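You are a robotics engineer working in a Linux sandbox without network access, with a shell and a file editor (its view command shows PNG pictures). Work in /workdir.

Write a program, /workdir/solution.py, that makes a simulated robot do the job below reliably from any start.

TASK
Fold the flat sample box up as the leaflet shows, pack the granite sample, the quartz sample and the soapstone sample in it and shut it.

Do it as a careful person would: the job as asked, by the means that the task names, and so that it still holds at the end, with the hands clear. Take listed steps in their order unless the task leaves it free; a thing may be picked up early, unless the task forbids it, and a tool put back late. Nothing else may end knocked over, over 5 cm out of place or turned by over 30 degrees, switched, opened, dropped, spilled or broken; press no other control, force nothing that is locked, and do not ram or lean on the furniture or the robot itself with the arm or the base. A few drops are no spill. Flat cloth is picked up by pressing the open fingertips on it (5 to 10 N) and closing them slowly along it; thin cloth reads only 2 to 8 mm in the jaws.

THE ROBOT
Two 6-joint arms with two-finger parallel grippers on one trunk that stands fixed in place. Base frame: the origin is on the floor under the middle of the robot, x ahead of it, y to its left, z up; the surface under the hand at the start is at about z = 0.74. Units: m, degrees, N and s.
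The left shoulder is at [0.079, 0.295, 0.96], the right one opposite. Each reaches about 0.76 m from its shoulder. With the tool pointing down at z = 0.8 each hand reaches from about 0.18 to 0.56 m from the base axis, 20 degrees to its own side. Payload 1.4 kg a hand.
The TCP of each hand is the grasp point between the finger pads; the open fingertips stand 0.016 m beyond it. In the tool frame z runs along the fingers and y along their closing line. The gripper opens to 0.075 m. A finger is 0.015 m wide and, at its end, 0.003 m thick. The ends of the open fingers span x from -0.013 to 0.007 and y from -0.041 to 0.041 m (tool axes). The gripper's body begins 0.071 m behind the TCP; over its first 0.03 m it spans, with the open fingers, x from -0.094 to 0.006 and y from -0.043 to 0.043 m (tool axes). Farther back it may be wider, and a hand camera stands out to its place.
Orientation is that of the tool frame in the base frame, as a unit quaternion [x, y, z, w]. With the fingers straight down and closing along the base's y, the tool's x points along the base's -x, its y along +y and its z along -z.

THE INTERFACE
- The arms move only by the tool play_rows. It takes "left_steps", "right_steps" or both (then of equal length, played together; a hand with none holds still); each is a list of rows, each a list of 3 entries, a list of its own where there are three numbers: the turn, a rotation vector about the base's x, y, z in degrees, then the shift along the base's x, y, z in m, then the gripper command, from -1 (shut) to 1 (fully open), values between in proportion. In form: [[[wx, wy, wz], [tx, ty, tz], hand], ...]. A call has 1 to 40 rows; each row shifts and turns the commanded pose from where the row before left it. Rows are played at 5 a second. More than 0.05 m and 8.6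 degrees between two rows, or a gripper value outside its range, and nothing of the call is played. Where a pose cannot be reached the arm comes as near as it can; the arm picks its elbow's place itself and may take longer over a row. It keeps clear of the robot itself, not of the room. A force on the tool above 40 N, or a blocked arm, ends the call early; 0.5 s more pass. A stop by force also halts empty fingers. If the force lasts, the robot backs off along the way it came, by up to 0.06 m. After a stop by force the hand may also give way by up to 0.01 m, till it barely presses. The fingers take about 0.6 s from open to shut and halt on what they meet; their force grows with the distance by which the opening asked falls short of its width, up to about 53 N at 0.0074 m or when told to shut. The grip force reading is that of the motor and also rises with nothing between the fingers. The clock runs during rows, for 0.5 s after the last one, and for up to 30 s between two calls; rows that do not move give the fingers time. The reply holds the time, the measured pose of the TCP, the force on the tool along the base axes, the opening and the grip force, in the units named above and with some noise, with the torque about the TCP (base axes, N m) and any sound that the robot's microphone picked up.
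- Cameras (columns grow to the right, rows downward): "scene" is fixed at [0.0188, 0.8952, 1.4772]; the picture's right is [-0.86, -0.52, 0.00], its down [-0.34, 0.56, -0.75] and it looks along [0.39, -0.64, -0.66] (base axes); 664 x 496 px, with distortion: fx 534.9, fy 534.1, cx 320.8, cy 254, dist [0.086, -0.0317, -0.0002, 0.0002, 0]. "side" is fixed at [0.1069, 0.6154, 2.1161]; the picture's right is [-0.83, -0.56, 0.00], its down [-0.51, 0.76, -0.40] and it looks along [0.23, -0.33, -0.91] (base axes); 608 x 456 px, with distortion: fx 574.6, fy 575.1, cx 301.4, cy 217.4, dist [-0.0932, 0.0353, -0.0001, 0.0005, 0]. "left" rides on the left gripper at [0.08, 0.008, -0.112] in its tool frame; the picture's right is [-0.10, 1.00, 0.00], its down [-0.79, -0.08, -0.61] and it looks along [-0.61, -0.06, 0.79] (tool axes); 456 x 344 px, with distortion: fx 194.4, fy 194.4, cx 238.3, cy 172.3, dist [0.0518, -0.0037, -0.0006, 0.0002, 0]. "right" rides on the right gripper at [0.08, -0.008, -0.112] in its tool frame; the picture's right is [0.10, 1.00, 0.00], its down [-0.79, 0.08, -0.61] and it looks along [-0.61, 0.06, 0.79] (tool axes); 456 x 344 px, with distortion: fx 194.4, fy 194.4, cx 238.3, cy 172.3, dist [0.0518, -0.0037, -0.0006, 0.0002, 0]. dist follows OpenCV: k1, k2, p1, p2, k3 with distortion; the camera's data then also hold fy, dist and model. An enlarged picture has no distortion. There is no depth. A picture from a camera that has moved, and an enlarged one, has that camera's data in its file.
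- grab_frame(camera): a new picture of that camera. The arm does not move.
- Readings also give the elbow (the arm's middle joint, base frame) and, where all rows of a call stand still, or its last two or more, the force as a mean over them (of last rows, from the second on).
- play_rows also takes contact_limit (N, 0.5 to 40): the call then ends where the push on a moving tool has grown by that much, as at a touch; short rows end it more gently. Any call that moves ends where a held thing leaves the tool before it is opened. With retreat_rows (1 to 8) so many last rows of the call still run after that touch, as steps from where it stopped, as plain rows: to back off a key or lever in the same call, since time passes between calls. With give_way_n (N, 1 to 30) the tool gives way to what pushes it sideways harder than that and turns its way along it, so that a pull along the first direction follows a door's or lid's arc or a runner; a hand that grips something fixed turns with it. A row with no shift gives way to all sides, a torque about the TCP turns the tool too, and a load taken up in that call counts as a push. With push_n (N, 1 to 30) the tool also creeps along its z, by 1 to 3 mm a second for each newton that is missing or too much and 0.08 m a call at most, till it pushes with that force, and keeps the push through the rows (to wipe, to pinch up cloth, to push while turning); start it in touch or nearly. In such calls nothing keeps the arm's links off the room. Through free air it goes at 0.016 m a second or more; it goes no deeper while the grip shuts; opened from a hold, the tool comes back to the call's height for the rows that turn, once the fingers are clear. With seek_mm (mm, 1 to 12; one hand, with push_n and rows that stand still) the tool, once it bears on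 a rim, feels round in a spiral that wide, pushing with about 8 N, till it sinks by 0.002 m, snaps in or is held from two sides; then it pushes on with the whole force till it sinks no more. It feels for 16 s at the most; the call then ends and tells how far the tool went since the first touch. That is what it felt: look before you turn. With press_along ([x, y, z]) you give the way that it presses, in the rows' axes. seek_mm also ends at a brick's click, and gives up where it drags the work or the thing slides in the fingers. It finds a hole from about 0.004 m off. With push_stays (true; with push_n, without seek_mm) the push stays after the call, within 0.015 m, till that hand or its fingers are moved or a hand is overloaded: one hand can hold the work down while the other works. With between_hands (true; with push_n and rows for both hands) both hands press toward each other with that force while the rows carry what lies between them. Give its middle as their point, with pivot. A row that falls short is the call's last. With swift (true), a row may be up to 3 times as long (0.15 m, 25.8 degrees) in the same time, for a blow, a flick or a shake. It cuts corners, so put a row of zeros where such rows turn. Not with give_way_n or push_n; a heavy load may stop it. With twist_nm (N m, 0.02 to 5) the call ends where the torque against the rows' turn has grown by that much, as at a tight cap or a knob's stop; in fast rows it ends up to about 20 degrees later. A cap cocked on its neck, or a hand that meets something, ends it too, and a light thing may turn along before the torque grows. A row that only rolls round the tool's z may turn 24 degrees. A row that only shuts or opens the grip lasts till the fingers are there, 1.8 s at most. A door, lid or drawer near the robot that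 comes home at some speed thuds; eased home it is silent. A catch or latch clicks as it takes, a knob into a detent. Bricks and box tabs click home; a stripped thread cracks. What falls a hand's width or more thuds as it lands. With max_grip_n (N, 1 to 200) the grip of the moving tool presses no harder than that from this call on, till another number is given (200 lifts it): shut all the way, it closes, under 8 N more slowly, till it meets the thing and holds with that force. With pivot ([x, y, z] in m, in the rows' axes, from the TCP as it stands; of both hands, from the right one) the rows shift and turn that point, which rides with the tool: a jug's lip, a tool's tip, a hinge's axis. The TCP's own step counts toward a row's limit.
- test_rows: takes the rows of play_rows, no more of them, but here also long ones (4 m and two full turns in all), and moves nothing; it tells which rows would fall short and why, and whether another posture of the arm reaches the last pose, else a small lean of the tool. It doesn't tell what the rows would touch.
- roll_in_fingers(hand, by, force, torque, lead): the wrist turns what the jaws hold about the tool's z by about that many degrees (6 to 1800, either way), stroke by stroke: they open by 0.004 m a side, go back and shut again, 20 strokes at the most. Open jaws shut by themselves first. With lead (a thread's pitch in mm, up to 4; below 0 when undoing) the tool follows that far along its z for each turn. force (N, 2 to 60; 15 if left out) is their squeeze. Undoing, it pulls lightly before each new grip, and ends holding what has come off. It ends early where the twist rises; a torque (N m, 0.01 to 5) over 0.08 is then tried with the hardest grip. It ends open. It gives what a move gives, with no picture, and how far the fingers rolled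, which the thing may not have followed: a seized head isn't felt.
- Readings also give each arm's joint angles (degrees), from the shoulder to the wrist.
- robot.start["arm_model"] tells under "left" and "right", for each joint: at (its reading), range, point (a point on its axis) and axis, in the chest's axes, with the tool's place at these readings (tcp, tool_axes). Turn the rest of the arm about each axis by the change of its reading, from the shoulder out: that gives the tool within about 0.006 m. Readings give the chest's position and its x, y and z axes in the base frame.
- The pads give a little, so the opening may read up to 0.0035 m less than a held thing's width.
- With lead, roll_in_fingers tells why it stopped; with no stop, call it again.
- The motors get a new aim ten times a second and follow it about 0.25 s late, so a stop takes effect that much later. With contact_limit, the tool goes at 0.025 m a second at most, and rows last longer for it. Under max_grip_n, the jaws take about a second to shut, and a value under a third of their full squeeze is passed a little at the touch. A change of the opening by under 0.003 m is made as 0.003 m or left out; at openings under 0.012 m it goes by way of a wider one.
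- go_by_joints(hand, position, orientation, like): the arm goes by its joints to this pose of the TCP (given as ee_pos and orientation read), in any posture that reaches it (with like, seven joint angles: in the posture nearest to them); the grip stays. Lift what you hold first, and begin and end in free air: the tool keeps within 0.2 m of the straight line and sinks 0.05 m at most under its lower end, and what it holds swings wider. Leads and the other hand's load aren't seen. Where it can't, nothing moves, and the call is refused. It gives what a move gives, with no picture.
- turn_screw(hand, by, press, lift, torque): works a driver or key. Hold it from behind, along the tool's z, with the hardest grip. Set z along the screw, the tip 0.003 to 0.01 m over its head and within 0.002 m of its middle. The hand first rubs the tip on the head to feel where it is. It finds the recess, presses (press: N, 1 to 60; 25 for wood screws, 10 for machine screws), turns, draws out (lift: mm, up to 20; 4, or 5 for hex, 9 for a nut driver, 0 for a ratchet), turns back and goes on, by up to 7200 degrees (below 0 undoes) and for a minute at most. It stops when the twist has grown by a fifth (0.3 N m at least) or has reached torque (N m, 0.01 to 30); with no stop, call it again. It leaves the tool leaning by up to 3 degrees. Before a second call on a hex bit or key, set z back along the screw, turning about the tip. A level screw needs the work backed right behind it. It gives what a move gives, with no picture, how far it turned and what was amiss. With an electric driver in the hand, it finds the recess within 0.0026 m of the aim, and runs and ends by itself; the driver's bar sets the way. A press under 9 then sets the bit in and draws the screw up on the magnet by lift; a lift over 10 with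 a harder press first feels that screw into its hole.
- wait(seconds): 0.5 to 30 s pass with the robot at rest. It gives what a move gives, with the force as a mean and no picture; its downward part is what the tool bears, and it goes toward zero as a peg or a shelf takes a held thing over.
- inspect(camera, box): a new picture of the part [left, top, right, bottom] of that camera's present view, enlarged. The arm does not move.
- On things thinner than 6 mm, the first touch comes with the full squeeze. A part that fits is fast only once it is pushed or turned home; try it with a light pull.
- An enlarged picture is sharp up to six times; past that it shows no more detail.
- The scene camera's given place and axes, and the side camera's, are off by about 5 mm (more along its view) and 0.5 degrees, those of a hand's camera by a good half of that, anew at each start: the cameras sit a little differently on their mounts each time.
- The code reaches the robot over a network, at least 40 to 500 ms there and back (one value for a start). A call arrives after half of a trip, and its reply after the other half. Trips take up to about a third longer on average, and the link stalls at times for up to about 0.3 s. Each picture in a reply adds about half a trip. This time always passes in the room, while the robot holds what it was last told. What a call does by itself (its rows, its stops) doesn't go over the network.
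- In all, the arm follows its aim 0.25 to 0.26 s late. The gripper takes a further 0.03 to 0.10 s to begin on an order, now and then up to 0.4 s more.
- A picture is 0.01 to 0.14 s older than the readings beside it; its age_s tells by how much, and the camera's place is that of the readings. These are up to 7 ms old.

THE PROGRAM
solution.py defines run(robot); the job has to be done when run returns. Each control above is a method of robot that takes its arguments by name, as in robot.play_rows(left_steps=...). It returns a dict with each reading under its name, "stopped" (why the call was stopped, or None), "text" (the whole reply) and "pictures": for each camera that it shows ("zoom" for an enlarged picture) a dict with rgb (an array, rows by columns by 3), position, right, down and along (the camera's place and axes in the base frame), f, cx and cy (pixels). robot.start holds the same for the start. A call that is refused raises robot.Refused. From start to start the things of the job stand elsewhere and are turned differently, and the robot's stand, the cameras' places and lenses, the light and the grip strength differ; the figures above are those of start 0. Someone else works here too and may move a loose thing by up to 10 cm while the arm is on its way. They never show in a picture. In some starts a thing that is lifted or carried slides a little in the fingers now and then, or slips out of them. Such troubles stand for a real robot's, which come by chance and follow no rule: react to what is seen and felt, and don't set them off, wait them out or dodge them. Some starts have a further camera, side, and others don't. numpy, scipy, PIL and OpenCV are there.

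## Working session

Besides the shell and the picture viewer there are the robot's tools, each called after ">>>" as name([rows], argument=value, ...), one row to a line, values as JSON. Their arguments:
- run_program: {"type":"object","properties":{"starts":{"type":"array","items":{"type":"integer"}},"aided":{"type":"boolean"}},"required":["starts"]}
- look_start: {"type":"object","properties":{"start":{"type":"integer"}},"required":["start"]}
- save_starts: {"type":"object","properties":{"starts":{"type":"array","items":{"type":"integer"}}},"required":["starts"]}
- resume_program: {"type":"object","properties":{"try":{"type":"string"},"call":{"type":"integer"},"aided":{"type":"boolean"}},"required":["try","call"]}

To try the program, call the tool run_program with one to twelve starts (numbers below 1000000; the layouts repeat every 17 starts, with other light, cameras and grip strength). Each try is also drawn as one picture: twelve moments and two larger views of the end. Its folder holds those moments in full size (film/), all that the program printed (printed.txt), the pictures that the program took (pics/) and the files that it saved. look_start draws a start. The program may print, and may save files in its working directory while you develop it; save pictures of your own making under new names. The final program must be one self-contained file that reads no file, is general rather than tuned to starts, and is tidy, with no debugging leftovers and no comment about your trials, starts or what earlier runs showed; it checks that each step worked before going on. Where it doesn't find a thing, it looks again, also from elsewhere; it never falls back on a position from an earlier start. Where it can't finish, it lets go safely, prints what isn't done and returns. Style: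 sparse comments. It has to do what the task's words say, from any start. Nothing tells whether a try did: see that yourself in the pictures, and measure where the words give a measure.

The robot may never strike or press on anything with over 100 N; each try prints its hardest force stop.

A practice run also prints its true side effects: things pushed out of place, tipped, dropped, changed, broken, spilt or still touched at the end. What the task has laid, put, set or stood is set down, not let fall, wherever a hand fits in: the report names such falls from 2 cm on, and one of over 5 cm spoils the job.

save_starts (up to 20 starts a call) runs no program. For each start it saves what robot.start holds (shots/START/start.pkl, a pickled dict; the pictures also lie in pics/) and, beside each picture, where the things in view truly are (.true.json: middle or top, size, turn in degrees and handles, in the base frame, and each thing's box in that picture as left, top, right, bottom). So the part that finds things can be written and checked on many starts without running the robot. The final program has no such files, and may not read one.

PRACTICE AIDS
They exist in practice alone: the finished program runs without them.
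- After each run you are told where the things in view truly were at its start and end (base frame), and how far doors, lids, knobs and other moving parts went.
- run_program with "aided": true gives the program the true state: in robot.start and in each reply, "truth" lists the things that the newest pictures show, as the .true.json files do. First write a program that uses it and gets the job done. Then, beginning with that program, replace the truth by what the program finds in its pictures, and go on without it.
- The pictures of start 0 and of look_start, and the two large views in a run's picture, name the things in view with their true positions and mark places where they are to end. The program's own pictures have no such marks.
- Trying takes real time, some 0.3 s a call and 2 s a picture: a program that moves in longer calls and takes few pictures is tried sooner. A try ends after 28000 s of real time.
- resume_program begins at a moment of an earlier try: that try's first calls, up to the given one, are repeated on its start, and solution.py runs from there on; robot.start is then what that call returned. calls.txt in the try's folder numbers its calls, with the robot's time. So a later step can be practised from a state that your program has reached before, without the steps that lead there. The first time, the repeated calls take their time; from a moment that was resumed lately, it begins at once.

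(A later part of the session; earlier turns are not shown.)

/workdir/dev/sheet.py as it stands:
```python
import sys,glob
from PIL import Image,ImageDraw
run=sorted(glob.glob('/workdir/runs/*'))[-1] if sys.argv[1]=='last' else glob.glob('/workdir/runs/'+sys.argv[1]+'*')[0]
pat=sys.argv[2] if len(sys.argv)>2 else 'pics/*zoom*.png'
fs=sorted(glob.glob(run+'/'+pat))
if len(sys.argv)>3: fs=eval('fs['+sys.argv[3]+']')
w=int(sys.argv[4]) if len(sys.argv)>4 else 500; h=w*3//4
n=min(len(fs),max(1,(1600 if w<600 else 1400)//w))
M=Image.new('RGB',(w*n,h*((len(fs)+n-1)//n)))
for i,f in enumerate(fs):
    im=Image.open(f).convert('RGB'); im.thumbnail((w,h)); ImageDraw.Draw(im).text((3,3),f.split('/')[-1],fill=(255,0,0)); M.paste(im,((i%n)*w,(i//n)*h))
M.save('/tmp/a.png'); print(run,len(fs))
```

```bash
cd /workdir; cat src/f_motion.py src/g_plan.py dev/wrap.py
```

```text
# ---------------------------------------------------------------- motion

OPEN = 0.075


def fingertip(side, gap, x=0.):
    """Inner corner of a fingertip in the tool frame."""
    return np.array([x, side * gap / 2, TIP])


class Way:
    """A true pose of the tool, with its opening and the pushes that it is to give."""

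    def __init__(self, R, point, at=(0, 0, 0), gap=None, pushes=()):
        self.R, self.p, self.gap, self.pushes = R, point - R @ at, gap, pushes

    def moved(self, shift, gap=None):
        return Way(self.R, self.p + shift, gap=self.gap if gap is None else gap)


class Hand:
    """Turns true poses into commands for a soft arm, and its readings into joint angles."""

    def __init__(self, start, name):
        self.name, self.arm = name, Arm(start, name)
        self.lead, self.load, self.asked = np.zeros(6), np.zeros(6), OPEN
        self.read(start)
        self.halt()
        camera = View(start['pictures'][name])
        p, R = self.pose
        self.mount = R.T @ (camera.p - p), R.T @ camera.R

    def read(self, reply):
        if self.name + '_ee_pos' in reply:
            R = Rotation.from_quat(reply[self.name + '_orientation']).as_matrix()
            self.pose = np.array(reply[self.name + '_ee_pos']), R
            self.q = (self.arm.ik(*self.pose)[0] + np.radians(reply[self.name + '_joint angles'])[self.arm.joints]) / 2
            self.gap, self.squeeze = reply[self.name + '_opening'], reply[self.name + '_gripper_force']
            self.force = np.array(reply[self.name + '_contact_force'])

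    def halt(self):
        self.aim, self.goal, self.load = self.q.copy(), self.q.copy(), np.zeros(6)
        self.trim = np.zeros(6)

    @property
    def posture(self):
        return self.q + self.arm.sag(self.q) - PLAY * self.lead - GEAR * self.load

    def command(self, q, pushes=()):
        self.load = self.arm.torque(q, pushes)
        goal = q - self.arm.sag(q) + GEAR * self.load
        self.lead = np.clip(self.lead + (goal - self.goal) / np.radians(.15), -1, 1)
        self.goal = goal
        return goal + self.load / SERVO + (.9 * FRICTION + PLAY) * self.lead + self.trim

    def step(self, q):
        (p0, R0), (p1, R1) = self.arm.fk(self.aim), self.arm.fk(q)
        self.aim = q
        return np.degrees(rlog(R1 @ R0.T)), p1 - p0


class Body:
    """The robot's two hands and its cameras."""

    def __init__(self, robot):
        self.robot = robot
        self.hands = {name: Hand(robot.start, name) for name in SIDE}
        self.fixed = {name: View(picture) for name, picture in robot.start['pictures'].items() if name not in SIDE}
        self.world = World({n: h.arm for n, h in self.hands.items()}, {n: h.posture for n, h in self.hands.items()})

    def call(self, control, **arguments):
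        reply = getattr(self.robot, control)(**arguments)
        for hand in self.hands.values():
            hand.read(reply)
        return reply

    def here(self, name):
        hand = self.hands[name]
        p, R = self.world.tool(name, hand.posture)
        return Way(R, p, gap=hand.asked)

    def play(self, aims, pace=.02, turn=6., **options):
        """Play joint aims and openings, as many for each hand; tells whether all were played."""
        rows = {name: [] for name in aims}
        for row in zip(*aims.values()):
            moves = [self.hands[name].step(q) for name, (q, _) in zip(aims, row)]
            n = int(max(max(norm(w) / turn, norm(d) / pace) for w, d in moves)) + 1
            for name, (_, gap), (w, d) in zip(aims, row, moves):
                hand = self.hands[name]
                gaps = np.linspace(hand.asked, hand.asked if gap is None else np.clip(gap, 0, OPEN), n + 1)[1:]
                rows[name] += [[(w / n).tolist(), (d / n).tolist(), float(2 * g / OPEN - 1)] for g in gaps]
                hand.asked = gaps[-1]
        total = len(next(iter(rows.values())))
        for part in np.array_split(np.arange(total), (total + 39) // 40):
            reply = self.call('play_rows', **{name + '_steps': rows[name][part[0]:part[-1] + 1] for name in rows}, **options)
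            if reply['stopped'] or any('out of reach' in key for key in reply):
                for name in rows:
                    self.hands[name].halt()
                return False
        return True

    def follow(self, paths, **options):
        aims = {}
        for name, ways in paths.items():
            aims[name] = []
            for way in ways:
                q, margin = self.world.joints(name, way.p, way.R)
                if margin < -3:
                    raise Trouble('the %s hand cannot reach its work' % name)
                aims[name].append((q, way))
        return self.play({name: [(self.hands[name].command(q, way.pushes), way.gap) for q, way in aims[name]]
                          for name in aims}, **options)

    def glide(self, name, way, step=.012, **options):
        """Move on a straight line, easing the pushes in."""
        here = self.here(name)
        w = rlog(way.R @ here.R.T)
        n = int(max(norm(way.p - here.p) / step, norm(w) / .1)) + 1
        ways = [Way(rexp(w * t) @ here.R, here.p + (way.p - here.p) * t, gap=way.gap, pushes=way.pushes)
                for t in np.linspace(0, 1, n + 1)[1:]]
        return self.follow({name: ways}, **options)

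    def settle(self, name, way, tolerance=.0008):
        """Work the friction's lag out of a pose in free air."""
        hand = self.hands[name]
        self.glide(name, way)
        for _ in range(3):
            here = self.here(name)
            if norm(here.p - way.p) + .05 * norm(rlog(here.R @ way.R.T)) < tolerance:
                break
            miss = self.world.joints(name, way.p, way.R)[0] - hand.posture
            off = abs(miss) > np.radians(.07)
            stuck = off & (miss * hand.lead > 0)
            hand.trim += np.clip(miss, -.02, .02) * np.where(stuck, 1, .5 * off)
            hand.lead = np.where(off, np.sign(miss), hand.lead)
            self.follow({name: [way]})

    def jaws(self, name, gap, rows=1, **options):
        return self.play({name: [(self.hands[name].aim, gap)] * rows}, **options)

    def view(self, name, picture):
        view = View(picture)
        view.name = name
        view.mount = self.hands[name].mount if name in SIDE else (self.fixed[name].p, self.fixed[name].R)
        view.postures = {n: (h.posture, h.gap) for n, h in self.hands.items()}
        return self.world.aim(view)

    def picture(self, name, around=None):
        """A picture of a camera, enlarged to the given points if there are any."""
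        if around is None:
            return self.view(name, self.call('grab_frame', camera=name)['pictures'][name])
        camera = self.fixed[name]
        uv = camera.project(around)
        low, high = np.clip(uv.min(0) - 12, 0, camera.size - 60), np.clip(uv.max(0) + 12, 60, camera.size)
        reply = self.call('inspect', camera=name, box=[int(v) for v in np.r_[low, np.maximum(high, low + 60)]])
        return self.view(name, reply['pictures']['zoom'])
# ---------------------------------------------------------------- clearance and travel

class Planner(Body):
    """Keeps the arms off the table, the card, the other things and each other."""

    def solid(self, name, q, gap):
        p, R = self.world.tool(name, q)
        centres, radii = self.hands[name].arm.link_balls(q)
        points = (SHUT_CLOUD + CLOUD_SPREAD * gap) @ R.T + p
        return np.vstack([points, centres]), np.r_[np.zeros(len(points)), radii]

    def standing(self, name):
        return self.solid(name, self.hands[name].posture, self.hands[name].gap)

    def clearance(self, solid, box, other=None, working=False, skip=()):
        """Least distance to anything; the fingers of a working hand may touch the card and the table."""
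        P, r = solid
        n = len(SHUT_CLOUD)
        body = np.r_[SHUT_CLOUD[:, 2] < -.05 if working else np.ones(n, bool), np.ones(len(P) - n, bool)]
        card = box.distance(P[body], skip) - r[body]
        moving = np.r_[:n, n + 8:len(P)]
        mount = norm(np.maximum(P[moving][:, ::2] - [.14, .93], 0)) - r[moving]
        least = min(card.min(), (P[body, 2] - r[body]).min() - TABLE, mount.min(), (self.room.distance(P) - r).min(),
                    (cdist(P[:n], P[n:n + 6]) - r[n:n + 6]).min())
        if other is not None:
            least = min(least, (cdist(P, other[0]) - r[:, None] - other[1]).min() - .025)
        return least

    def rate(self, name, ways, boxes, other=None, skip=(), enough=-9.):
        """How comfortably a hand can take these poses: 1 is ample, below 0 it cannot."""
        joints = [self.world.joints(name, way.p, way.R) for way in ways]
        worth = min(1., min(margin for _, margin in joints) / 12)
        for (q, _), way, box in zip(joints, ways, itertools.cycle(boxes)):
            if worth > enough:
                worth = min(worth, self.clearance(self.solid(name, q, way.gap), box, other, True, skip) / .015)
        return worth

    def travel(self, name, way):
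        """Go through free air, by way of higher poses where the direct way is not clear."""
        hand, box, other = self.hands[name], self.world.box, self.standing(OTHER[name])
        gap = max(hand.gap, hand.asked if way.gap is None else way.gap)
        ends = [hand.posture, self.world.joints(name, way.p, way.R)[0]]

        def free(q):
            return self.clearance(self.solid(name, q, gap), box, other)

        def between(stops):
            return [a + (b - a) * t for a, b in zip(stops, stops[1:])
                    for t in np.linspace(0, 1, int(abs(b - a).max() / .08) + 2)[1:]]

        def raised(q, by):
            return q - np.radians(by) * np.array([0, 1, .3, -1.3 if q[3] + np.radians(by) < 1.2 else 0, 0, 0])

        routes = [ends] + [[ends[0], raised(ends[0], a), raised(ends[1], b), ends[1]]
                           for a, b in ((6, 6), (12, 12), (4, 20), (20, 4), (20, 20), (30, 30), (42, 42))]
        for base in (ends[0][0], ends[1][0], (ends[0][0] + ends[1][0]) / 2):
            for roll in (ends[0][5], ends[1][5]):
                high = np.r_[base, np.radians([-10, 85, 55, 90]), roll]
                routes.append([ends[0], raised(ends[0], 15), high, raised(ends[1], 15), ends[1]])
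        floor = [free(q) - .003 for q in ends]
        best = None
        for route in routes:
            qs = between(route)
            spare = min(free(q) - min(.025, *[f + .04 * abs(q - e).max() for f, e in zip(floor, ends)]) for q in qs)
            if best is None or spare > best[0]:
                best = spare, qs
            if spare > 0:
                break
        if best[0] < -.02:
            raise Trouble('the %s hand finds no free way' % name)
        if not self.play({name: [(hand.command(q), way.gap) for q in best[1]]}, pace=.04, turn=8):
            raise Trouble('the %s hand was stopped on its way' % name)


# ================================================================ development harness
import pickle, glob, sys, io, traceback, time
np.set_printoptions(precision=4,suppress=True,linewidth=200)
LOG=open('log.txt','w')
def log(*a): print(*a,file=LOG,flush=True)
def fmt(v,n=1): return '['+' '.join('%.*f'%(n,x) for x in np.ravel(v))+']'
TRUE_NAME={'flap':'lid flap','front':'front wall','top':'wall top','inner':'inner wall','back':'back wall','left':'left side','right':'right side','left wing':'left lid wing','right wing':'right lid wing'}
class Proxy:
    def __init__(s,robot):
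        s.r=robot; s.start=robot.start; s.Refused=robot.Refused; s.n=0; s.T={}; s.fresh={}; s.clock=0; s.note(robot.start)
    def note(s,r):
        if 'truth' in r:
            s.fresh={t['name'].replace('flat sample box ',''):t for t in r['truth']}; s.T.update(s.fresh)
        s.clock=r.get('clock',getattr(s,'clock',0))
    def __getattr__(s,name):
        if name.startswith('_'): raise AttributeError(name)
        def f(**k):
            s.n+=1; r=getattr(s.r,name)(**k); s.note(r)
            odd={a:b for a,b in r.items() if a not in s.start and a not in('truth','pictures') and not any(w in a for w in('allow a turn','taken','times;','mean force','mean_force'))}
            if r.get('stopped') or odd: log('   #%d'%s.n,name,'STOP' if r.get('stopped') else '',str(r.get('stopped') or '')[:160],str(odd)[:260])
            return r
        return f
    def angles(s): return {n:s.T[TRUE_NAME.get(n,n)]['now'] for n in NAMES[1:] if 'now' in s.T.get(TRUE_NAME.get(n,n),{})}
def short(d): return ' '.join('%s=%.0f'%(''.join(w[0] for w in n.split()) if ' ' in n else n,a) for n,a in d.items() if abs(a)>.9)
class _P(pickle.Pickler):
    def persistent_id(s,o):
        if isinstance(o,Proxy): return 'robot'
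        if isinstance(o,type) and globals().get(o.__name__) is o and o.__name__ not in('Rotation','cKDTree'): return o.__name__
    def reducer_override(s,o):
        c=type(o)
        if not isinstance(o,(type,Proxy)) and globals().get(c.__name__) is c and hasattr(o,'__dict__') and c.__name__ not in('Rotation','cKDTree'):
            import copyreg; return copyreg._reconstructor,(c,object,None),o.__dict__
        return NotImplemented
class _U(pickle.Unpickler):
    def persistent_load(s,i): return s.robot if i=='robot' else globals()[i]
def checkpoint(B,tag):
    r=B.robot; _P(open('ck_%d.pkl'%r.n,'wb')).dump((B,r.n,r.T,list(r.start))); log('== checkpoint',tag,'call',r.n,'t',r.clock,'|',short(r.angles()))
def restore(robot,run,n):
    u=_U(open(glob.glob('/workdir/runs/%s*/ck_%d.pkl'%(run,n))[0],'rb')); u.robot=robot
    B,robot.n,T,keys=u.load(); robot.T={**T,**robot.T}; robot.start={**dict.fromkeys(keys),**robot.start}; return B
def dump(o,name): _P(open(name,'wb')).dump(o)
```

```bash
cd /workdir; cat dev/tools.py; echo ------; cat /tmp/front.py; echo ------; cat /tmp/front2.py; echo -----; tail -40 solution.py
```

```text
def travel0(B,h,way,gap=None):
    H=B.hands[h]; q1=B.world.joints(h,way.p,way.R)[0]; q0=H.posture
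    B.play({h:[(H.command(q0+(q1-q0)*t),way.gap) for t in np.linspace(0,1,int(abs(q1-q0).max()/.08)+2)[1:]]},pace=.045,turn=8)
def look0(B,cams,tag=''):
    box=B.world.box; V=[B.picture(c,None if c in SIDE else box.rim()) for c in cams if c in SIDE or c in B.fixed]
    s=B.world.fit(V); box=B.world.box; t=B.robot.T['flat sample box']
    log('look',tag,cams,'%.2f'%s,'box err',fmt((box.p-t['centre'])[:2]*1000),'yaw %.1f'%(box.yaw-t['yaw']),short(box.angle)); return V
def boot(robot):
    B=Body(robot); W=B.world; t=robot.T['flat sample box']; W.put(t['centre'],t['yaw'],.002,1)
    for h in SIDE: W.fit_mount(B.view(h,robot.start['pictures'][h]),B.hands[h].gap)
    travel0(B,'right',Way(DOWN,np.array([.28,-.3,.98]))); box=W.box
    for u,v,a,tl in((0,-.02,0,0),(-.05,.1,50,20),(.03,.08,-50,-20),(0,.1,170,10)):
        R=rot(X,tl)@rot(Z,a)@DOWN; p=box.at(u,v,.13)
        if W.joints('left',p,R)[1]<3: continue
        travel0(B,'left',Way(R,p)); look0(B,['left']+(['scene','side'] if a==50 else []))
    return B
def state(B,h,tag,at=None,pic=True):
    r=B.robot; w=B.here(h); box=B.world.box; H=B.hands[h]
    if pic: B.picture('scene',w.p+grid(*[(-.05,.05)]*3))
    t=r.T['flat sample box']
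    log(tag,'#%d'%r.n,'tips',*[fmt((w.p+w.R@fingertip(s,H.gap)-box.p)@box.R*1000) for s in(1,-1)],'gap %.1f sq %.0f'%(H.gap*1000,H.squeeze),'F',fmt(H.force@box.R,0),'|',short(r.angles()),fmt(np.array(t['centre'])*1000,0),t['yaw'],t['tilt'])
class Room0:
    def __init__(s,T):
        b=T['stone sample board']; s.c=np.array(b['centre']); s.R=rot(Z,b['yaw'])
    def distance(s,P):
        return norm(np.maximum(abs((P-s.c)@s.R)-[.12,.0625,.028],0))
def sync(B,names=None):
    for n,a in B.robot.angles().items():
        if names is None or n in names: B.world.expect(n,a,1.5)
def best(B,options,boxes,other=None,skip=()):
    top=(-9,None)
    for cost,h,ways,tag in options:
        w=B.rate(h,ways,boxes,other,skip,top[0]+cost)-cost
        if w>top[0]: top=(w,h,ways,tag)
    log('best %.2f'%top[0],top[1],top[3]); return top[1:]
def pinch_way(box,name,uv,d,k,gap,press=0,back=0):
    R=box.Rs[PANEL[name]]; R=frame(R@np.r_[d,0],k*R[:,2])
    return Way(R,box.on(name,*uv)-R[:,2]*back,gap=gap,pushes=[(TIP*Z,-Z*press)])
def rise(B,h,d=.06):
    w=B.here(h); B.glide(h,w.moved(Z*d),step=.02)
def holds(box,spots,force,wide=True):
    out=[]
    for (u,v),lean,az,k in itertools.product(spots,(0,15,28) if wide else (10,25,40,52),range(0,360,30),(1,-1)):
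        if lean==0 and k<0: continue
        d=box.R@[cos(az),sin(az),0]; z=d*sin(lean)-Z*cos(lean); across=np.cross(Z,d)
        R=frame(z,k*(across if wide else np.cross(z,across))); gap=.07 if wide else 0
        tip=np.array([.007*np.sign(-R[2,0])*(abs(R[2,0])>.05),.003*np.sign(-R[2,1])*(not wide),TIP])
        out.append((lean/300,Way(R,box.at(u,v,THICK),at=tip,gap=gap,pushes=[(tip,-Z*force)]),(u,v,lean,az,k)))
    return out
def swept(B,h,ways):
    S=[B.solid(h,B.world.joints(h,w.p,w.R)[0],w.gap) for w in ways]; P=np.vstack([s[0] for s in S]); r=np.concatenate([s[1] for s in S])
    _,i=np.unique(np.c_[np.round(P/.02),r],axis=0,return_index=True); return P[i],r[i]
def brace(B,h,options,other,boxes):
    t0=time.time(); O=[]
    for cost,w,tag in options:
        m=B.world.joints(h,w.p,w.R)[1]
        if m>3: O.append((min(1,m/12)-cost,cost,w,tag))
    O.sort(key=lambda o:-o[0]); top=(-9,None,None)
    for bound,cost,w,tag in O:
        if bound<=top[0]: break
        c=np.array([[0,0,0],[-.045,0,-.08],[.05,0,-.115]])@w.R.T+w.p
        if ((cdist(c,other[0])-other[1]).min()-.04)/.015-cost<=top[0]: continue
        rim=boxes[0].rim(); rim=rim[rim[:,2]>TABLE+.012]; fd=finger_distance((rim-w.p)@w.R,w.gap).min()/.015
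        if fd-cost<=top[0]: continue
        v=B.rate(h,[w]*len(boxes),boxes,other,(),top[0]+cost); v=min(v,fd)-cost
        if v>top[0]: top=(v,w,tag)
    log('brace',h,'%.2f'%top[0],top[2],len(O),'%.1fs'%(time.time()-t0)); return top[1]
def press(B,h,w):
    B.travel(h,w.moved(Z*.05)); B.glide(h,w.moved(Z*.008)); B.follow({h:[w.moved(0*Z),w,w]},pace=.01)
def track(B,h,ways,every=2,tag=None,extra=None,most=6,gain=.6,**kw):
    H=B.hands[h]; extra=np.zeros(3) if extra is None else extra
    for i in range(0,len(ways),every):
        part=[Way(w.R,w.p,gap=w.gap,pushes=list(w.pushes)+[(Z*TIP,extra)]) for w in ways[i:i+every]]; ok=B.follow({h:part},**kw); w=part[-1]
        here=B.here(h); box=B.world.box; miss=w.p+w.R@Z*TIP-here.p-here.R@Z*TIP
        if tag: log(tag,i,'miss',fmt(miss@box.R*1000),'gap %.1f/%.1f sq %.0f'%(H.gap*1000,H.asked*1000,H.squeeze),'extra',fmt(extra@box.R),short({n:a for n,a in B.robot.angles().items() if n in WATCH}))
        if not ok: log('not ok')
        p,R,P,A=H.arm.chain(H.q); J=np.cross(A,p+R@Z*TIP-P)
        extra=extra+gain*np.linalg.solve(J.T@(J/SERVO[:,None]),miss); extra*=min(1,most/max(norm(extra),1e-9))
    return extra
WATCH=('front','top','inner')
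def posed(box,p,yaw):
    s=box.state.copy(); s[:2]=p[:2]; s[5]=np.radians(yaw); return Box(s)
def drag(B,goal,yaw):
    W=B.world; box=W.box; O=[]; T=np.linspace(0,1,5)
    path=lambda box,T:[posed(box,box.p[:2]+(goal-box.p[:2])*t,box.yaw+(yaw-box.yaw)*t) for t in T]
    grip=lambda b,name,sk,k,gap: pinch_way(b,name,(SIDE[name]*.134,0),(-SIDE[name]*cos(sk),sin(sk)),k,gap)
    for h,name,sk,k in itertools.product(SIDE,SIDE,(0,20,-20),(1,-1)): O.append((abs(sk)/100+(h=='right')*.05,h,[grip(b,name,sk,k,.003) for b in path(box,T)],(name,sk,k)))
    h,_,t=best(B,O,path(box,T)); w=grip(box,*t,.03); B.travel(h,w.moved(Z*.05)); B.glide(h,w); B.jaws(h,0,max_grip_n=35)
    B.follow({h:[grip(b,*t,0) for b in path(box,np.linspace(0,1,14)[1:])]}); B.jaws(h,.03,max_grip_n=200); rise(B,h); W.put(goal,yaw); look0(B,[h,'scene'])
def ear_ways(box,name,lean,tilt,angles):
    wall=name.split()[0]; s=SIDE[wall]; e=-1 if 'front' in name else 1; k=-s*e; k*=int(np.sign(frame(-Z,-k*s*box.u)[:,0]@box.v*-e)); inward=-s*box.u; out=e*box.v
    H0=box.folded({wall:86}).on(wall,s*.125,e*.0786); R=rot(box.u,lean)@rot(box.v,tilt)@frame(-Z,k*inward); ways=[]
    for a in angles:
        b=.036*sin(a)+.002*(a>90); g=max(0,b+np.interp(a,(120,155),(.01,.002)))
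        f=(inward*cos(a)-out*sin(a))*np.interp(a,(0,60,120,150),(0,1.3,1.3,0))
        ways.append(Way(R,H0+inward*b+out*.036*cos(a),at=[0,k*g/2,.004],gap=g,pushes=[(fingertip(k,g),f)]))
    return ways
def wrap_ear(B,h,name,t):
    W=B.world; w=ear_ways(W.box,name,*t,[-35])[0]; B.travel(h,w.moved(Z*.05)); W.disturb(.003,1); look0(B,[h]); box=W.box
    B.settle(h,ear_ways(box,name,*t,[-35])[0],.002); track(B,h,ear_ways(box,name,*t,np.linspace(-25,158,18)),6,'ear',pace=.012); state(B,h,'over'); B.call('wait',seconds=2)
    B.follow({h:ear_ways(box,name,*t,np.linspace(145,60,7))}); rise(B,h,.05); W.expect(name,85,6); state(B,h,'done '+name)
PARK={'left':Way(DOWN,np.array([.25,.5,.95])),'right':Way(DOWN,np.array([.28,-.3,.95]))}
DEPTH={'left':.0428,'right':.0428,'left wing':.034,'right wing':.034,'flap':.034,'inner':.0447}
def pry_edge(name,th):
    L=DEPTH[name]; a=OPEN-.006-L
    e=np.array([a+L*cos(th)+.0015*sin(th),L*sin(th)-.0015*cos(th)-.0015]); return np.degrees(np.arctan2(e[1],e[0])),norm(e)
def pry_way(box,name,along,skew,k,tau,gap,up=0,N=0,T=0*Z,ask=None,seat=0,P=0):
    piv,ax,out=box.folded({'top':0} if name=='inner' else {}).hinge(name); piv=piv+ax*along-out*.003*(name=='inner'); a=OPEN-.006-DEPTH[name]
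    R=rot(ax,tau)@rot(out,skew)@frame(-Z,k*out); x=.007*np.sign(-R[2,0])*min(1,abs(skew)/3)
    inner,outer=fingertip(-k,gap,x),fingertip(k,gap,x)
    return Way(R,piv-out*a+Z*(.0015+up),at=inner+[0,-k*.003*np.clip(tau/5,0,1),0],gap=gap if ask is None else ask,pushes=[(inner,-Z*N-T),(outer,T-Z*seat-out*P)])
def pry(B,h,name,t,stages=((36,13),(78,13))):
    W=B.world; H=B.hands[h]; robot=B.robot; edge=lambda th: pry_edge(name,th); way=lambda *a,**k: pry_way(box,name,*t,*a,**k); box=W.box
    B.travel(h,way(-2.3,OPEN,.08)); W.disturb(); look0(B,[h]); box=W.box
    B.glide(h,way(-2.3,OPEN,.015)); look0(B,[h]); box=W.box; ax=box.hinge(name)[1]; lift=lambda th,T: rot(ax,th)@Z*T
    B.settle(h,way(-2.3,OPEN,.004))
    B.follow({h:[way(-2.3,OPEN,0,3,seat=3),way(-2.3,OPEN,0,16,seat=8)]},pace=.01)
    rest=0; top=0
    for goal,squeeze in stages:
        for attempt in range(3):
            g0=edge(rest)[0]+2.3
            B.jaws(h,0,max_grip_n=squeeze+(0,-3,2)[attempt]); seen=[(H.gap,H.squeeze)]; th=rest
            while th<goal:
                ths=th+np.arange(1,7); ways=[way(edge(t)[0]-g0,edge(t)[1]*cos(g0),0,25,lift(t,6*min(1,(t-rest)/4)),0,P=8*min(1,(t-rest)/6)) for t in ths]
                B.follow({h:ways},pace=.01); seen.append((H.gap,H.squeeze))
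                if H.gap<seen[0][0]-(edge(rest)[1]-edge(ths[-1])[1])-.007: break
                th=ths[-1]
            top=max(top,th)
            state(B,h,'top'); B.follow({h:[way(edge(th)[0]-g0,OPEN,0,18)]},max_grip_n=200)
            B.follow({h:[way(t,OPEN,0,12) for t in np.linspace(edge(th)[0]-g0,-2.3,4)[1:]]+[way(-2.3,OPEN,0,16,seat=6)]})
            state(B,h,'%s stage %d got %d %s'%(name,goal,th,' '.join('%.1f/%.0f'%(g*1000,s) for g,s in seen)))
            rest=robot.angles()[name]+(robot.angles()['top'] if name=='inner' else 0)
            if top>=goal-7: break
    B.follow({h:[way(-2.3,OPEN,0)]}); H.trim*=0; rise(B,h)
def front_ways(box,sk,k,states):
    out=[];bs=[]
    for f,b,t,m,F in states:
        bx=box.folded({'front':f,'top':b/2,'inner':b/2}); R=rot(box.u,t)@rot(box.v,sk)@frame(-Z,k*box.v)
        p=bx.on('inner',0,-.161,-.002); apex=bx.on('front',0,-.1253,-.0015); n=bx.Rs[PANEL['inner']][:,2]
        g=np.clip(((p-apex)@box.v+m)/cos(t),0,OPEN)
        out.append(Way(R,p,at=fingertip(k,g),gap=g,pushes=[(fingertip(k,g),n*F)])); bs.append(bx)
    return out,bs
def keyed(keys,steps):
    keys=np.array(keys,float); return [a+(b-a)*t for a,b,n in zip(keys,keys[1:],steps) for t in np.linspace(0,1,n+1)[1:]]

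def plane_ways(box,sk,k,side,keys):
    out=[]
    for v,z,t,g,fv,fz,av in keys:
        R=rot(box.u,t)@rot(box.v,sk)@frame(-Z,k*box.v); at=fingertip(side*k,g/1000)
        out.append(Way(R,box.at(0,v/1000,z/1000),at=at,gap=g/1000,pushes=[(at,box.R@[0,fv,fz]),(fingertip(-side*k,g/1000),box.v*av)]))
    return out
def arc(angles,t,g,F): return [(-81.5-37*cos(a)-1.5*sin(a),1.5+37*sin(a)-1.5*cos(a),t,g,F(a)*sin(a),F(a)*cos(a),0) for a in angles]
def over(b,r,t,m):
    H2=np.array([-81.5+6*sin(b/2),45.3+6*cos(b/2)]); d=np.array([sin(b),cos(b)]); n=np.array([cos(b),-sin(b)]); p=H2+r*d-1.5*n
    g=max(0,(p[0]+83+m)/cos(t)); F=5*(.25*b-4)/(r+3)*n+2*d*(b<100); zA=p[1]-g*sin(t)
    av=max(0,(230-(F[0]*p[1]-F[1]*(p[0]+81.5)))/max(zA,30))*(m<4)
    return (*p,t,g,*F,av)
LIFT=[(-179,.6,12,55,0,-6,0),(-173,.6,12,55,6,-6,0),(-173,1,12,55,5,0,0),(-172,8,14,55,5,.6,0),(-169,20,18,55,4.8,.6,0),(-160,38,22,55,4.5,.3,0),(-146,55,24,55,4,.3,0),(-131,66,24,55,3.5,.5,0)]
UNDER=[(-180,8,32,0,0,0,0),(-150,8,32,0,1,0,0),(-122,9,32,0,3,0,0)]
PUSH=arc(np.arange(20,91,10),32,0,lambda a:1.5+4.2*a/90)
ROUND=[PUSH[-1],(-83,45,32,0,5,1,0),(-80,52,32,8,4.5,0,0),over(45,8,32,10),over(68,16,32,10),over(90,22,30,10),over(105,27,23,3),over(125,30,13,0),over(150,32,5,0),over(170,33,2,-1)]
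------
def front_plan(B,h):
    box=B.world.box; O=[]
    F=lambda f,b: box.folded({'front':f,'top':b/2,'inner':b/2}); bs=[F(0,0),F(22,43),F(90,25),F(90,90),F(90,170)]
    for sk,k in itertools.product((0,12,-12),(1,-1)):
        O.append((abs(sk)/100,h,plane_ways(box,sk,k,-1,[LIFT[0]])+plane_ways(box,sk,k,1,[UNDER[-1],PUSH[-1],ROUND[5],ROUND[-1]]),(sk,k)))
    _,ways,t=best(B,O,bs); return t,brace(B,OTHER[h],holds(box,grid((-.04,-.02,0,.02,.04),(0,.015,.03)),22,False),swept(B,h,ways),[box])
def erect(B,h,t):
    W=B.world; w=plane_ways(W.box,*t,-1,[(-180,8,12,55,0,0,0)])[0]; B.travel(h,w.moved(Z*.05)); W.disturb(.004,1); look0(B,[h]); box=W.box
    B.settle(h,plane_ways(box,*t,-1,[(-179,4,12,55,0,0,0)])[0],.001); checkpoint(B,'ready')
    track(B,h,plane_ways(box,*t,-1,[LIFT[0]]*3+keyed(LIFT,(3,3,2,2,2,3,3))),3,'lift',gain=0,pace=.008); state(B,h,'lifted')
    B.follow({h:plane_ways(box,*t,-1,[(-150,62,24,55,1,0,0),(-165,70,24,55,0,0,0),(-195,70,28,20,0,0,0),(-200,50,32,0,0,0,0),(-195,15,32,0,0,0,0)])}); B.hands[h].trim*=0; state(B,h,'released')
def roll(B,h,t):
    box=B.world.box; B.settle(h,plane_ways(box,*t,1,[(-190,8,32,0,0,0,0)])[0],.002)
    track(B,h,plane_ways(box,*t,1,keyed(UNDER,(2,4))),2,'under',gain=0,pace=.01); state(B,h,'under')
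    e=track(B,h,plane_ways(box,*t,1,PUSH),2,'push',pace=.01); state(B,h,'pushed'); checkpoint(B,'pushed %s'%e)
    track(B,h,plane_ways(box,*t,1,keyed(ROUND,(1,1,2,2,2,2,2,2,2))),2,'round',extra=e*.5,pace=.008); state(B,h,'rolled'); checkpoint(B,'rolled')
------
def roll_ways(box,sk,k,keys,u=.053):
    out=[]
    for f,b,t,r,perp,rad,m,fa in keys:
        bx=box.folded({'front':f,'top':b/2,'inner':b/2}); R=rot(box.u,t)@rot(box.v,sk)@frame(-Z,k*box.v); _,d,n=bx.Rs[PANEL['inner']].T
        p=bx.on('inner',u,-.1313-r/1000,-.0015-max(0,.0447-r/1000)*max(0,sin(min(98-t-f-b,90)))); apex=bx.on('front',u,-.1253,-.0015)
        back=np.interp(b,(80,100),(.003,0)); g=np.clip(((p-apex)@box.v-back+m/1000)/cos(t),0,OPEN); at=fingertip(k,g+2*back)
        out.append(Way(R,p,at=at,gap=g,pushes=[(at,n*perp+d*rad),(fingertip(-k,g)-Z*max(0,(apex-p)[2]),box.v*fa)]))
    return out
def ROLL(f0,b0): return [(f0,b0,35,36,0,0,-9,0),(f0+14,b0+9,35,36,1.8,1,-9,0),(62,15,22,36,2.5,1,-9,0),(85,20,5,36,3.1,.8,-9,0),(89,32,4,36,4.2,2.2,-9,0),(90,46,6,36,5,2.4,0,0),(90,66,10,35,5.6,1.2,8,0),(90,90,14,34,6.2,-1,8,0),(90,112,8,33,6.6,-1,1,2),(90,135,1,33,7,0,-1,7),(90,170,0,34,7.5,0,-1,8.5)]
-----
    H2=np.array([-81.5+6*sin(b/2),45.3+6*cos(b/2)]); d=np.array([sin(b),cos(b)]); n=np.array([cos(b),-sin(b)]); p=H2+r*d-1.5*n
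    g=max(0,(p[0]+83+m)/cos(t)); F=5*(.25*b-4)/(r+3)*n+2*d*(b<100); zA=p[1]-g*sin(t)
    av=max(0,(230-(F[0]*p[1]-F[1]*(p[0]+81.5)))/max(zA,30))*(m<4)
    return (*p,t,g,*F,av)
LIFT=[(-179,.6,12,55,0,-6,0),(-173,.6,12,55,6,-6,0),(-173,1,12,55,5,0,0),(-172,8,14,55,5,.6,0),(-169,20,18,55,4.8,.6,0),(-160,38,22,55,4.5,.3,0),(-146,55,24,55,4,.3,0),(-131,66,24,55,3.5,.5,0)]
UNDER=[(-180,8,32,0,0,0,0),(-150,8,32,0,1,0,0),(-122,9,32,0,3,0,0)]
PUSH=arc(np.arange(20,91,10),32,0,lambda a:1.5+4.2*a/90)
ROUND=[PUSH[-1],(-83,45,32,0,5,1,0),(-80,52,32,8,4.5,0,0),over(45,8,32,10),over(68,16,32,10),over(90,22,30,10),over(105,27,23,3),over(125,30,13,0),over(150,32,5,0),over(170,33,2,-1)]
def front_plan(B,h):
    box=B.world.box; O=[]
    F=lambda f,b: box.folded({'front':f,'top':b/2,'inner':b/2}); bs=[F(0,0),F(22,43),F(90,25),F(90,90),F(90,170)]
    for sk,k in itertools.product((0,12,-12),(1,-1)):
        O.append((abs(sk)/100,h,plane_ways(box,sk,k,-1,[LIFT[0]])+plane_ways(box,sk,k,1,[UNDER[-1],PUSH[-1],ROUND[5],ROUND[-1]]),(sk,k)))
    _,ways,t=best(B,O,bs); return t,brace(B,OTHER[h],holds(box,grid((-.04,-.02,0,.02,.04),(0,.015,.03)),22,False),swept(B,h,ways),[box])
def erect(B,h,t):
    W=B.world; w=plane_ways(W.box,*t,-1,[(-180,8,12,55,0,0,0)])[0]; B.travel(h,w.moved(Z*.05)); W.disturb(.004,1); look0(B,[h]); box=W.box
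    B.settle(h,plane_ways(box,*t,-1,[(-179,4,12,55,0,0,0)])[0],.001); checkpoint(B,'ready')
    track(B,h,plane_ways(box,*t,-1,[LIFT[0]]*3+keyed(LIFT,(3,3,2,2,2,3,3))),3,'lift',gain=0,pace=.008); state(B,h,'lifted')
    B.follow({h:plane_ways(box,*t,-1,[(-150,62,24,55,1,0,0),(-165,70,24,55,0,0,0),(-195,70,28,20,0,0,0),(-200,50,32,0,0,0,0),(-195,15,32,0,0,0,0)])}); B.hands[h].trim*=0; state(B,h,'released')
def roll(B,h,t):
    box=B.world.box; B.settle(h,plane_ways(box,*t,1,[(-190,8,32,0,0,0,0)])[0],.002)
    track(B,h,plane_ways(box,*t,1,keyed(UNDER,(2,4))),2,'under',gain=0,pace=.01); state(B,h,'under')
    e=track(B,h,plane_ways(box,*t,1,PUSH),2,'push',pace=.01); state(B,h,'pushed'); checkpoint(B,'pushed %s'%e)
    track(B,h,plane_ways(box,*t,1,keyed(ROUND,(1,1,2,2,2,2,2,2,2))),2,'round',extra=e*.5,pace=.008); state(B,h,'rolled'); checkpoint(B,'rolled')
def roll_ways(box,sk,k,keys,u=.053):
    out=[]
    for f,b,t,r,perp,rad,m,fa in keys:
        bx=box.folded({'front':f,'top':b/2,'inner':b/2}); R=rot(box.u,t)@rot(box.v,sk)@frame(-Z,k*box.v); _,d,n=bx.Rs[PANEL['inner']].T
        p=bx.on('inner',u,-.1313-r/1000,-.0015-max(0,.0447-r/1000)*max(0,sin(min(98-t-f-b,90)))); apex=bx.on('front',u,-.1253,-.0015)
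        back=np.interp(b,(80,100),(.003,0)); g=np.clip(((p-apex)@box.v-back+m/1000)/cos(t),0,OPEN); at=fingertip(k,g+2*back)
        out.append(Way(R,p,at=at,gap=g,pushes=[(at,n*perp+d*rad),(fingertip(-k,g)-Z*max(0,(apex-p)[2]),box.v*fa)]))
    return out
def ROLL(f0,b0): return [(f0,b0,35,36,0,0,-9,0),(f0+14,b0+9,35,36,1.8,1,-9,0),(62,15,22,36,2.5,1,-9,0),(85,20,5,36,3.1,.8,-9,0),(89,32,4,36,4.2,2.2,-9,0),(90,46,6,36,5,2.4,0,0),(90,66,10,35,5.6,1.2,8,0),(90,90,14,34,6.2,-1,8,0),(90,112,8,33,6.6,-1,1,2),(90,135,1,33,7,0,-1,7),(90,170,0,34,7.5,0,-1,8.5)]
def run(robot):
    robot=Proxy(robot); B=restore(robot,'035',202); W=B.world; sync(B); h='right'; t=(0,-1); box=W.box; f0=box.angle['front']; b0=box.angle['top']+box.angle['inner']
    K=ROLL(f0,b0); u=-.053; w=roll_ways(box,*t,K[:1],u)[0]; B.settle(h,w.moved(-box.v*.012),.001); B.settle(h,w.moved(-box.v*.003),.001); e=None
    for i,n in enumerate((4,4,6,2,2,4,4,4,4,4)):
        e=track(B,h,roll_ways(box,*t,keyed(K[i:i+2],[n]),u),2,'%d/%d'%K[i+1][:2],extra=e,most=3,gain=.5,pace=.008)
        if i in(2,4,6,7,8,9): state(B,h,'')
    checkpoint(B,'rolled')
```

```bash
cd /workdir; cp /tmp/front.py /tmp/front2.py /tmp/curl.py /tmp/study.py /tmp/study2.py dev/; sed -i 's/u=-.053; w=roll/u=.02; w=roll/' solution.py; tail -8 solution.py; cat runs/036_start5/log.txt | cut -c1-220 | head -40
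```

```text
def ROLL(f0,b0): return [(f0,b0,35,36,0,0,-9,0),(f0+14,b0+9,35,36,1.8,1,-9,0),(62,15,22,36,2.5,1,-9,0),(85,20,5,36,3.1,.8,-9,0),(89,32,4,36,4.2,2.2,-9,0),(90,46,6,36,5,2.4,0,0),(90,66,10,35,5.6,1.2,8,0),(90,90,14,34,6.2,-1,8,0),(90,112,8,33,6.6,-1,1,2),(90,135,1,33,7,0,-1,7),(90,170,0,34,7.5,0,-1,8.5)]
def run(robot):
    robot=Proxy(robot); B=restore(robot,'035',202); W=B.world; sync(B); h='right'; t=(0,-1); box=W.box; f0=box.angle['front']; b0=box.angle['top']+box.angle['inner']
    K=ROLL(f0,b0); u=.02; w=roll_ways(box,*t,K[:1],u)[0]; B.settle(h,w.moved(-box.v*.012),.001); B.settle(h,w.moved(-box.v*.003),.001); e=None
    for i,n in enumerate((4,4,6,2,2,4,4,4,4,4)):
        e=track(B,h,roll_ways(box,*t,keyed(K[i:i+2],[n]),u),2,'%d/%d'%K[i+1][:2],extra=e,most=3,gain=.5,pace=.008)
        if i in(2,4,6,7,8,9): state(B,h,'')
    checkpoint(B,'rolled')
   #203 play_rows   {'right hand out of reach, approached as far as the arm can': "row 2 (row 2: the arm would meet the robot's body; short by 0.004 m and 0.0 degrees)"}
   #204 play_rows   {'right hand out of reach, approached as far as the arm can': "row 1 (row 1: the arm would meet the robot's body; short by 0.016 m and 1.0 degrees)"}
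   #205 play_rows   {'right hand out of reach, approached as far as the arm can': "row 1 (row 1: the arm would meet the robot's body; short by 0.015 m and 1.0 degrees)"}
   #206 play_rows   {'right hand out of reach, approached as far as the arm can': "row 1 (row 1: the arm would meet the robot's body; short by 0.015 m and 1.0 degrees)"}
   #207 play_rows   {'right hand out of reach, approached as far as the arm can': "row 1 (row 1: the arm would meet the robot's body; short by 0.016 m and 1.0 degrees)"}
   #208 play_rows   {'right hand out of reach, approached as far as the arm can': "row 1 (row 1: the arm would meet the robot's body; short by 0.019 m and 1.0 degrees)"}
   #209 play_rows   {'right hand out of reach, approached as far as the arm can': "row 1 (row 1: the arm would meet the robot's body; short by 0.02 m and 1.0 degrees)"}
   #210 play_rows   {'right hand out of reach, approached as far as the arm can': "row 1 (row 1: the arm would meet the robot's body; short by 0.02 m and 1.0 degrees)"}
   #211 play_rows   {'right hand out of reach, approached as far as the arm can': "row 1 (row 1: the arm would meet the robot's body; short by 0.008 m and 0.0 degrees)"}
41/11 0 miss [-37.4 32.0 27.9] gap 0.0/0.0 sq 43 extra [0.0 0.0 0.0] front=27 top=1 inner=1
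not ok
   #212 play_rows   {'right hand out of reach, approached as far as the arm can': "row 1 (row 1: the arm would meet the robot's body; short by 0.008 m and 1.0 degrees)"}
41/11 2 miss [-37.3 41.8 39.5] gap 0.0/0.0 sq 42 extra [-1.5 -1.1 2.4] front=27 top=1 inner=1
not ok
   #213 play_rows   {'right hand out of reach, approached as far as the arm can': "row 1 (row 1: the arm would meet the robot's body; short by 0.007 m and 0.0 degrees)"}
62/15 0 miss [-37.3 54.4 49.5] gap 0.0/0.0 sq 43 extra [-1.3 -1.1 2.4] front=27 top=1 inner=1
not ok
   #214 play_rows   {'right hand out of reach, approached as far as the arm can': "row 1 (row 1: the arm would meet the robot's body; short by 0.008 m and 0.0 degrees)"}
62/15 2 miss [-37.0 69.7 57.7] gap 0.0/0.0 sq 42 extra [-1.3 -1.0 2.5] front=27 top=1 inner=1
not ok
   #215 play_rows   {'right hand out of reach, approached as far as the arm can': "row 1 (row 1: the arm would meet the robot's body; short by 0.006 m and 0.0 degrees)"}
85/20 0 miss [-36.0 79.6 59.6] gap 0.0/0.0 sq 42 extra [-1.4 -0.7 2.6] front=27 top=1 inner=1
not ok
85/20 2 miss [8.1 -29.7 -21.4] gap 0.0/0.0 sq 43 extra [-1.7 0.1 2.5] front=34
85/20 4 miss [7.1 -14.5 -9.5] gap 0.0/0.0 sq 42 extra [-1.2 -1.3 1.5] front=34
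 #218 tips [-60.1 -65.4 95.5] [-60.1 -65.4 95.5] gap 0.0 sq 42 F [-1 -13 -2] | front=34 left=82 lfe=92 lbe=88 right=86 rfe=93 rbe=87 [358 227 741] -21.0 0
89/32 0 miss [7.3 0.2 6.2] gap 7.9/8.3 sq 0 extra [-0.6 -2.0 0.8] front=34
90/46 0 miss [4.4 11.2 14.0] gap 25.5/25.8 sq 0 extra [-0.2 -2.2 1.5] front=34
 #221 tips [-57.5 -94.1 60.7] [-57.4 -68.6 61.9] gap 25.5 sq 0 F [-0 9 -0] | front=34 left=82 lfe=92 lbe=88 right=86 rfe=93 rbe=87 [358 227 741] -21.0 0
90/66 0 miss [2.4 8.7 10.1] gap 34.5/34.2 sq 0 extra [0.0 -1.6 2.6] front=34
90/66 2 miss [2.1 7.9 9.4] gap 42.3/41.8 sq 0 extra [0.1 -1.0 2.8] front=34
90/90 0 miss [1.1 7.9 9.6] gap 45.2/44.7 sq 0 extra [0.1 -0.7 2.9] front=34
90/90 2 miss [1.0 9.8 11.6] gap 48.4/47.7 sq 0 extra [0.1 -0.5 3.0] front=34
 #226 tips [-54.2 -101.3 28.4] [-53.8 -53.9 38.2] gap 48.4 sq 0 F [1 6 -0] | front=34 left=82 lfe=92 lbe=88 right=86 rfe=93 rbe=87 [358 227 741] -21.0 0
90/112 0 miss [1.2 8.6 7.7] gap 45.2/44.6 sq 0 extra [0.0 -0.3 3.0] front=34
90/112 2 miss [2.0 9.0 7.7] gap 39.3/39.0 sq 0 extra [0.0 -0.0 3.0] front=34
 #229 tips [-55.1 -93.2 25.1] [-54.8 -54.2 29.3] gap 39.3 sq 0 F [-0 -10 1] | front=34 left=82 lfe=92 lbe=88 right=86 rfe=93 rbe=87 [358 227 741] -21.0 0
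90/135 0 miss [1.6 -2.0 3.5] gap 36.3/35.2 sq 0 extra [0.1 0.2 3.0] front=34
90/135 2 miss [1.6 -5.8 -0.2] gap 30.3/30.4 sq 0 extra [0.1 -0.1 3.0] front=34
 #232 tips [-54.6 -76.1 24.6] [-54.6 -45.8 25.9] gap 30.3 sq 0 F [-0 -9 1] | front=34 left=81 lfe=98 lbe=88 right=86 rfe=93 rbe=87 [358 227 741] -21.0 0
```

>>> resume_program(try="035_start5", call=202, aided=true)

```text
start 5: the program crashed; ended at 407 s after 27 calls; force stops 0; side effects: sample box is still touched; picture: runs/037_start5/film.png
truly, at the start (base frame, m): flat sample box middle [0.427, 0.203, 0.741], turned -82.0 degrees; granite sample middle [0.448, -0.008, 0.764], turned -106.0 degrees; flat sample box inside top [0.429, 0.203, 0.743], turned -82.0 degrees; quartz sample middle [0.424, -0.082, 0.764], turned -111.0 degrees; soapstone sample middle [0.4, -0.157, 0.764], turned -107.0 degrees; stone sample board middle [0.424, -0.082, 0.747], turned -108.0 degrees; flat sample box wall top middle [0.3, 0.186, 0.741], turned to -0.0 degrees (shut 90.0, open 0.0); flat sample box inner wall middle [0.276, 0.182, 0.741], turned to 0.0 degrees (shut 90.0, open 0.0); flat sample box front wall middle [0.325, 0.189, 0.741], turned to -0.0 degrees (shut 90.0, open 0.0); flat sample box right front ear middle [0.339, 0.072, 0.741], turned to -0.0 degrees (shut 90.0, open 0.0); flat sample box right side middle [0.443, 0.086, 0.741], turned to 0.0 degrees (shut 90.0, open 0.0); flat sample box left front ear middle [0.307, 0.306, 0.741], turned to -0.0 degrees (shut 90.0, open 0.0); flat sample box left side middle [0.411, 0.32, 0.741], turned to 0.0 degrees (shut 90.0, open 0.0); flat sample box back wall middle [0.53, 0.217, 0.741], turned to -0.0 degrees (shut 90.0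, open 0.0); flat sample box right back ear middle [0.545, 0.1, 0.741], turned to 0.0 degrees (shut 90.0, open 0.0); flat sample box left back ear middle [0.513, 0.334, 0.741], turned to 0.0 degrees (shut 90.0, open 0.0)
truly, at the end (base frame, m): flat sample box middle [0.358, 0.227, 0.741], turned -21.0 degrees; granite sample middle [0.448, -0.008, 0.764], turned -106.0 degrees; flat sample box inside top [0.358, 0.228, 0.743], turned -21.0 degrees; quartz sample middle [0.424, -0.082, 0.764], turned -111.0 degrees; soapstone sample middle [0.4, -0.157, 0.764], turned -107.0 degrees; flat sample box front wall middle [0.322, 0.135, 0.756], turned to 40.5 degrees (shut 90.0, open 0.0); flat sample box wall top middle [0.315, 0.118, 0.772], turned to 0.6 degrees (shut 90.0, open 0.0); flat sample box right front ear middle [0.396, 0.129, 0.765], turned to 93.0 degrees (shut 90.0, open 0.0); flat sample box inner wall middle [0.309, 0.101, 0.788], turned to 0.7 degrees (shut 90.0, open 0.0); flat sample box left back ear middle [0.316, 0.328, 0.766], turned to 88.0 degrees (shut 90.0, open 0.0); flat sample box back wall middle [0.395, 0.323, 0.742], turned to 0.0 degrees (shut 90.0, open 0.0); flat sample box left side middle [0.265, 0.263, 0.763], turned to 81.8 degrees (shut 90.0, open 0.0); flat sample box left front ear middle [0.262, 0.181, 0.767], turned to 92.2 degrees (shut 90.0, open 0.0); flat sample box right back ear middle [0.455, 0.274, 0.764], turned to 86.6 degrees (shut 90.0, open 0.0); flat sample box right side middle [0.449, 0.191, 0.763], turned to 86.2 degrees (shut 90.0, open 0.0); flat sample box lid middle [0.431, 0.414, 0.742], turned to -0.0 degrees (shut 90.0, open 0.0)
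truly, parts that move: flat sample box wall top turns from 90 (shut) to 0 (open) degrees: -0 at the start, -0.1 to 10.9 on the way, 0.6 at the end; flat sample box inner wall turns from 90 (shut) to 0 (open) degrees: 0 at the start, 0 to 9.5 on the way, 0.7 at the end; flat sample box front wall turns from 90 (shut) to 0 (open) degrees: -0 at the start, -1.6 to 90 on the way, 40.5 at the end; flat sample box right front ear turns from 90 (shut) to 0 (open) degrees: -0 at the start, -21 to 162.6 on the way, 93 at the end; flat sample box right side turns from 90 (shut) to 0 (open) degrees: 0 at the start, 0 to 145.2 on the way, 86.2 at the end; flat sample box left front ear turns from 90 (shut) to 0 (open) degrees: -0 at the start, -24.2 to 162.5 on the way, 92.2 at the end; flat sample box left side turns from 90 (shut) to 0 (open) degrees: 0 at the start, 0 to 147.3 on the way, 81.8 at the end; flat sample box back wall turns from 90 (shut) to 0 (open) degrees: -0 at the start, -1 to 1.6 on the way, 0 at the end
Traceback (most recent call last):
  File "solution.py", line 1066, in run
    e=track(B,h,roll_ways(box,*t,keyed(K[i:i+2],[n]),u),2,'%d/%d'%K[i+1][:2],extra=e,most=3,gain=.5,pace=.008)
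  File "solution.py", line 948, in track
    part=[Way(w.R,w.p,gap=w.gap,pushes=list(w.pushes)+[(Z*TIP,extra)]) for w in ways[i:i+every]]; ok=B.follow({h:part},**kw); w=part[-1]
                                                                                                     ~~~~~~~~^^^^^^^^^^^^^^^
  File "solution.py", line 709, in follow
    raise Trouble('the %s hand cannot reach its work' % name)
<run_path>.Trouble: the right hand cannot reach its work
```

```bash
cd /workdir; sed 's/np.float64//g' runs/037_start5/log.txt | cut -c1-220; python3 dev/sheet.py last 'pics/*zoom*.png' '-6:' 400
```

```text
41/11 0 miss [-0.9 1.2 -0.3] gap 0.0/0.0 sq 42 extra [0.0 0.0 0.0] front=35 top=1 inner=1
41/11 2 miss [-1.6 -4.5 -3.8] gap 0.0/0.0 sq 42 extra [0.0 0.4 -0.4] front=48 top=4 inner=3
62/15 0 miss [-0.4 -1.8 -1.7] gap 0.0/0.0 sq 43 extra [-0.1 -0.0 -0.3] front=55 top=5 inner=4
62/15 2 miss [-0.7 -0.2 0.5] gap 0.0/0.0 sq 42 extra [-0.2 -0.1 -0.4] front=65 top=6 inner=5
85/20 0 miss [-0.6 -1.0 0.7] gap 0.0/0.0 sq 42 extra [-0.3 -0.2 -0.2] front=73 top=6 inner=5
85/20 2 miss [3.0 -1.2 -0.1] gap 0.0/0.0 sq 42 extra [-0.3 -0.4 0.0] front=82 top=6 inner=5
85/20 4 miss [2.5 -2.1 0.7] gap 0.0/0.0 sq 43 extra [-0.1 -0.5 0.0] front=90 top=6 inner=5
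 #217 tips [17.5 -77.9 85.3] [17.5 -77.9 85.3] gap 0.0 sq 43 F [-1 -12 -1] | front=90 top=6 inner=5 left=82 lfe=92 lbe=88 right=86 rfe=93 rbe=87 [358 227 741] -21.0 0
89/32 0 miss [3.0 -2.5 11.3] gap 8.1/8.3 sq 0 extra [0.0 -0.6 0.2] front=44
90/46 0 miss [5.8 8.4 15.3] gap 25.9/25.8 sq 0 extra [0.0 -1.2 1.7] front=44
 #220 tips [14.2 -91.5 59.1] [14.1 -65.6 60.9] gap 25.9 sq 0 F [0 4 -0] | front=44 left=82 lfe=92 lbe=88 right=86 rfe=93 rbe=87 [358 227 741] -21.0 0
90/66 0 miss [5.6 8.7 13.7] gap 33.9/34.2 sq 0 extra [0.2 -1.0 2.8] front=44
90/66 2 miss [3.1 9.9 12.9] gap 42.1/41.8 sq 0 extra [0.3 -0.6 2.9] front=44
90/90 0 miss [3.4 9.8 14.0] gap 45.1/44.7 sq 0 extra [0.2 -0.4 3.0] front=44
90/90 2 miss [4.7 12.5 16.0] gap 48.1/47.7 sq 0 extra [0.1 -0.3 3.0] front=41
 #225 tips [15.2 -103.9 24.3] [15.4 -56.7 33.5] gap 48.1 sq 0 F [0 5 -1] | front=41 left=82 lfe=92 lbe=88 right=86 rfe=93 rbe=87 [358 227 741] -21.0 0
90/112 0 miss [3.7 13.7 13.8] gap 45.1/44.6 sq 0 extra [0.1 -0.2 3.0] front=40
90/112 2 miss [3.3 11.9 12.6] gap 39.3/39.0 sq 0 extra [0.1 0.1 3.0] front=40
 #228 tips [16.7 -96.1 20.4] [16.7 -57.0 24.3] gap 39.3 sq 0 F [-0 -11 1] | front=40 left=82 lfe=92 lbe=88 right=86 rfe=93 rbe=87 [358 227 741] -21.0 0
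90/135 0 miss [3.3 2.4 7.4] gap 36.3/35.2 sq 0 extra [0.1 0.3 3.0] front=40
/workdir/runs/037_start5 5
```

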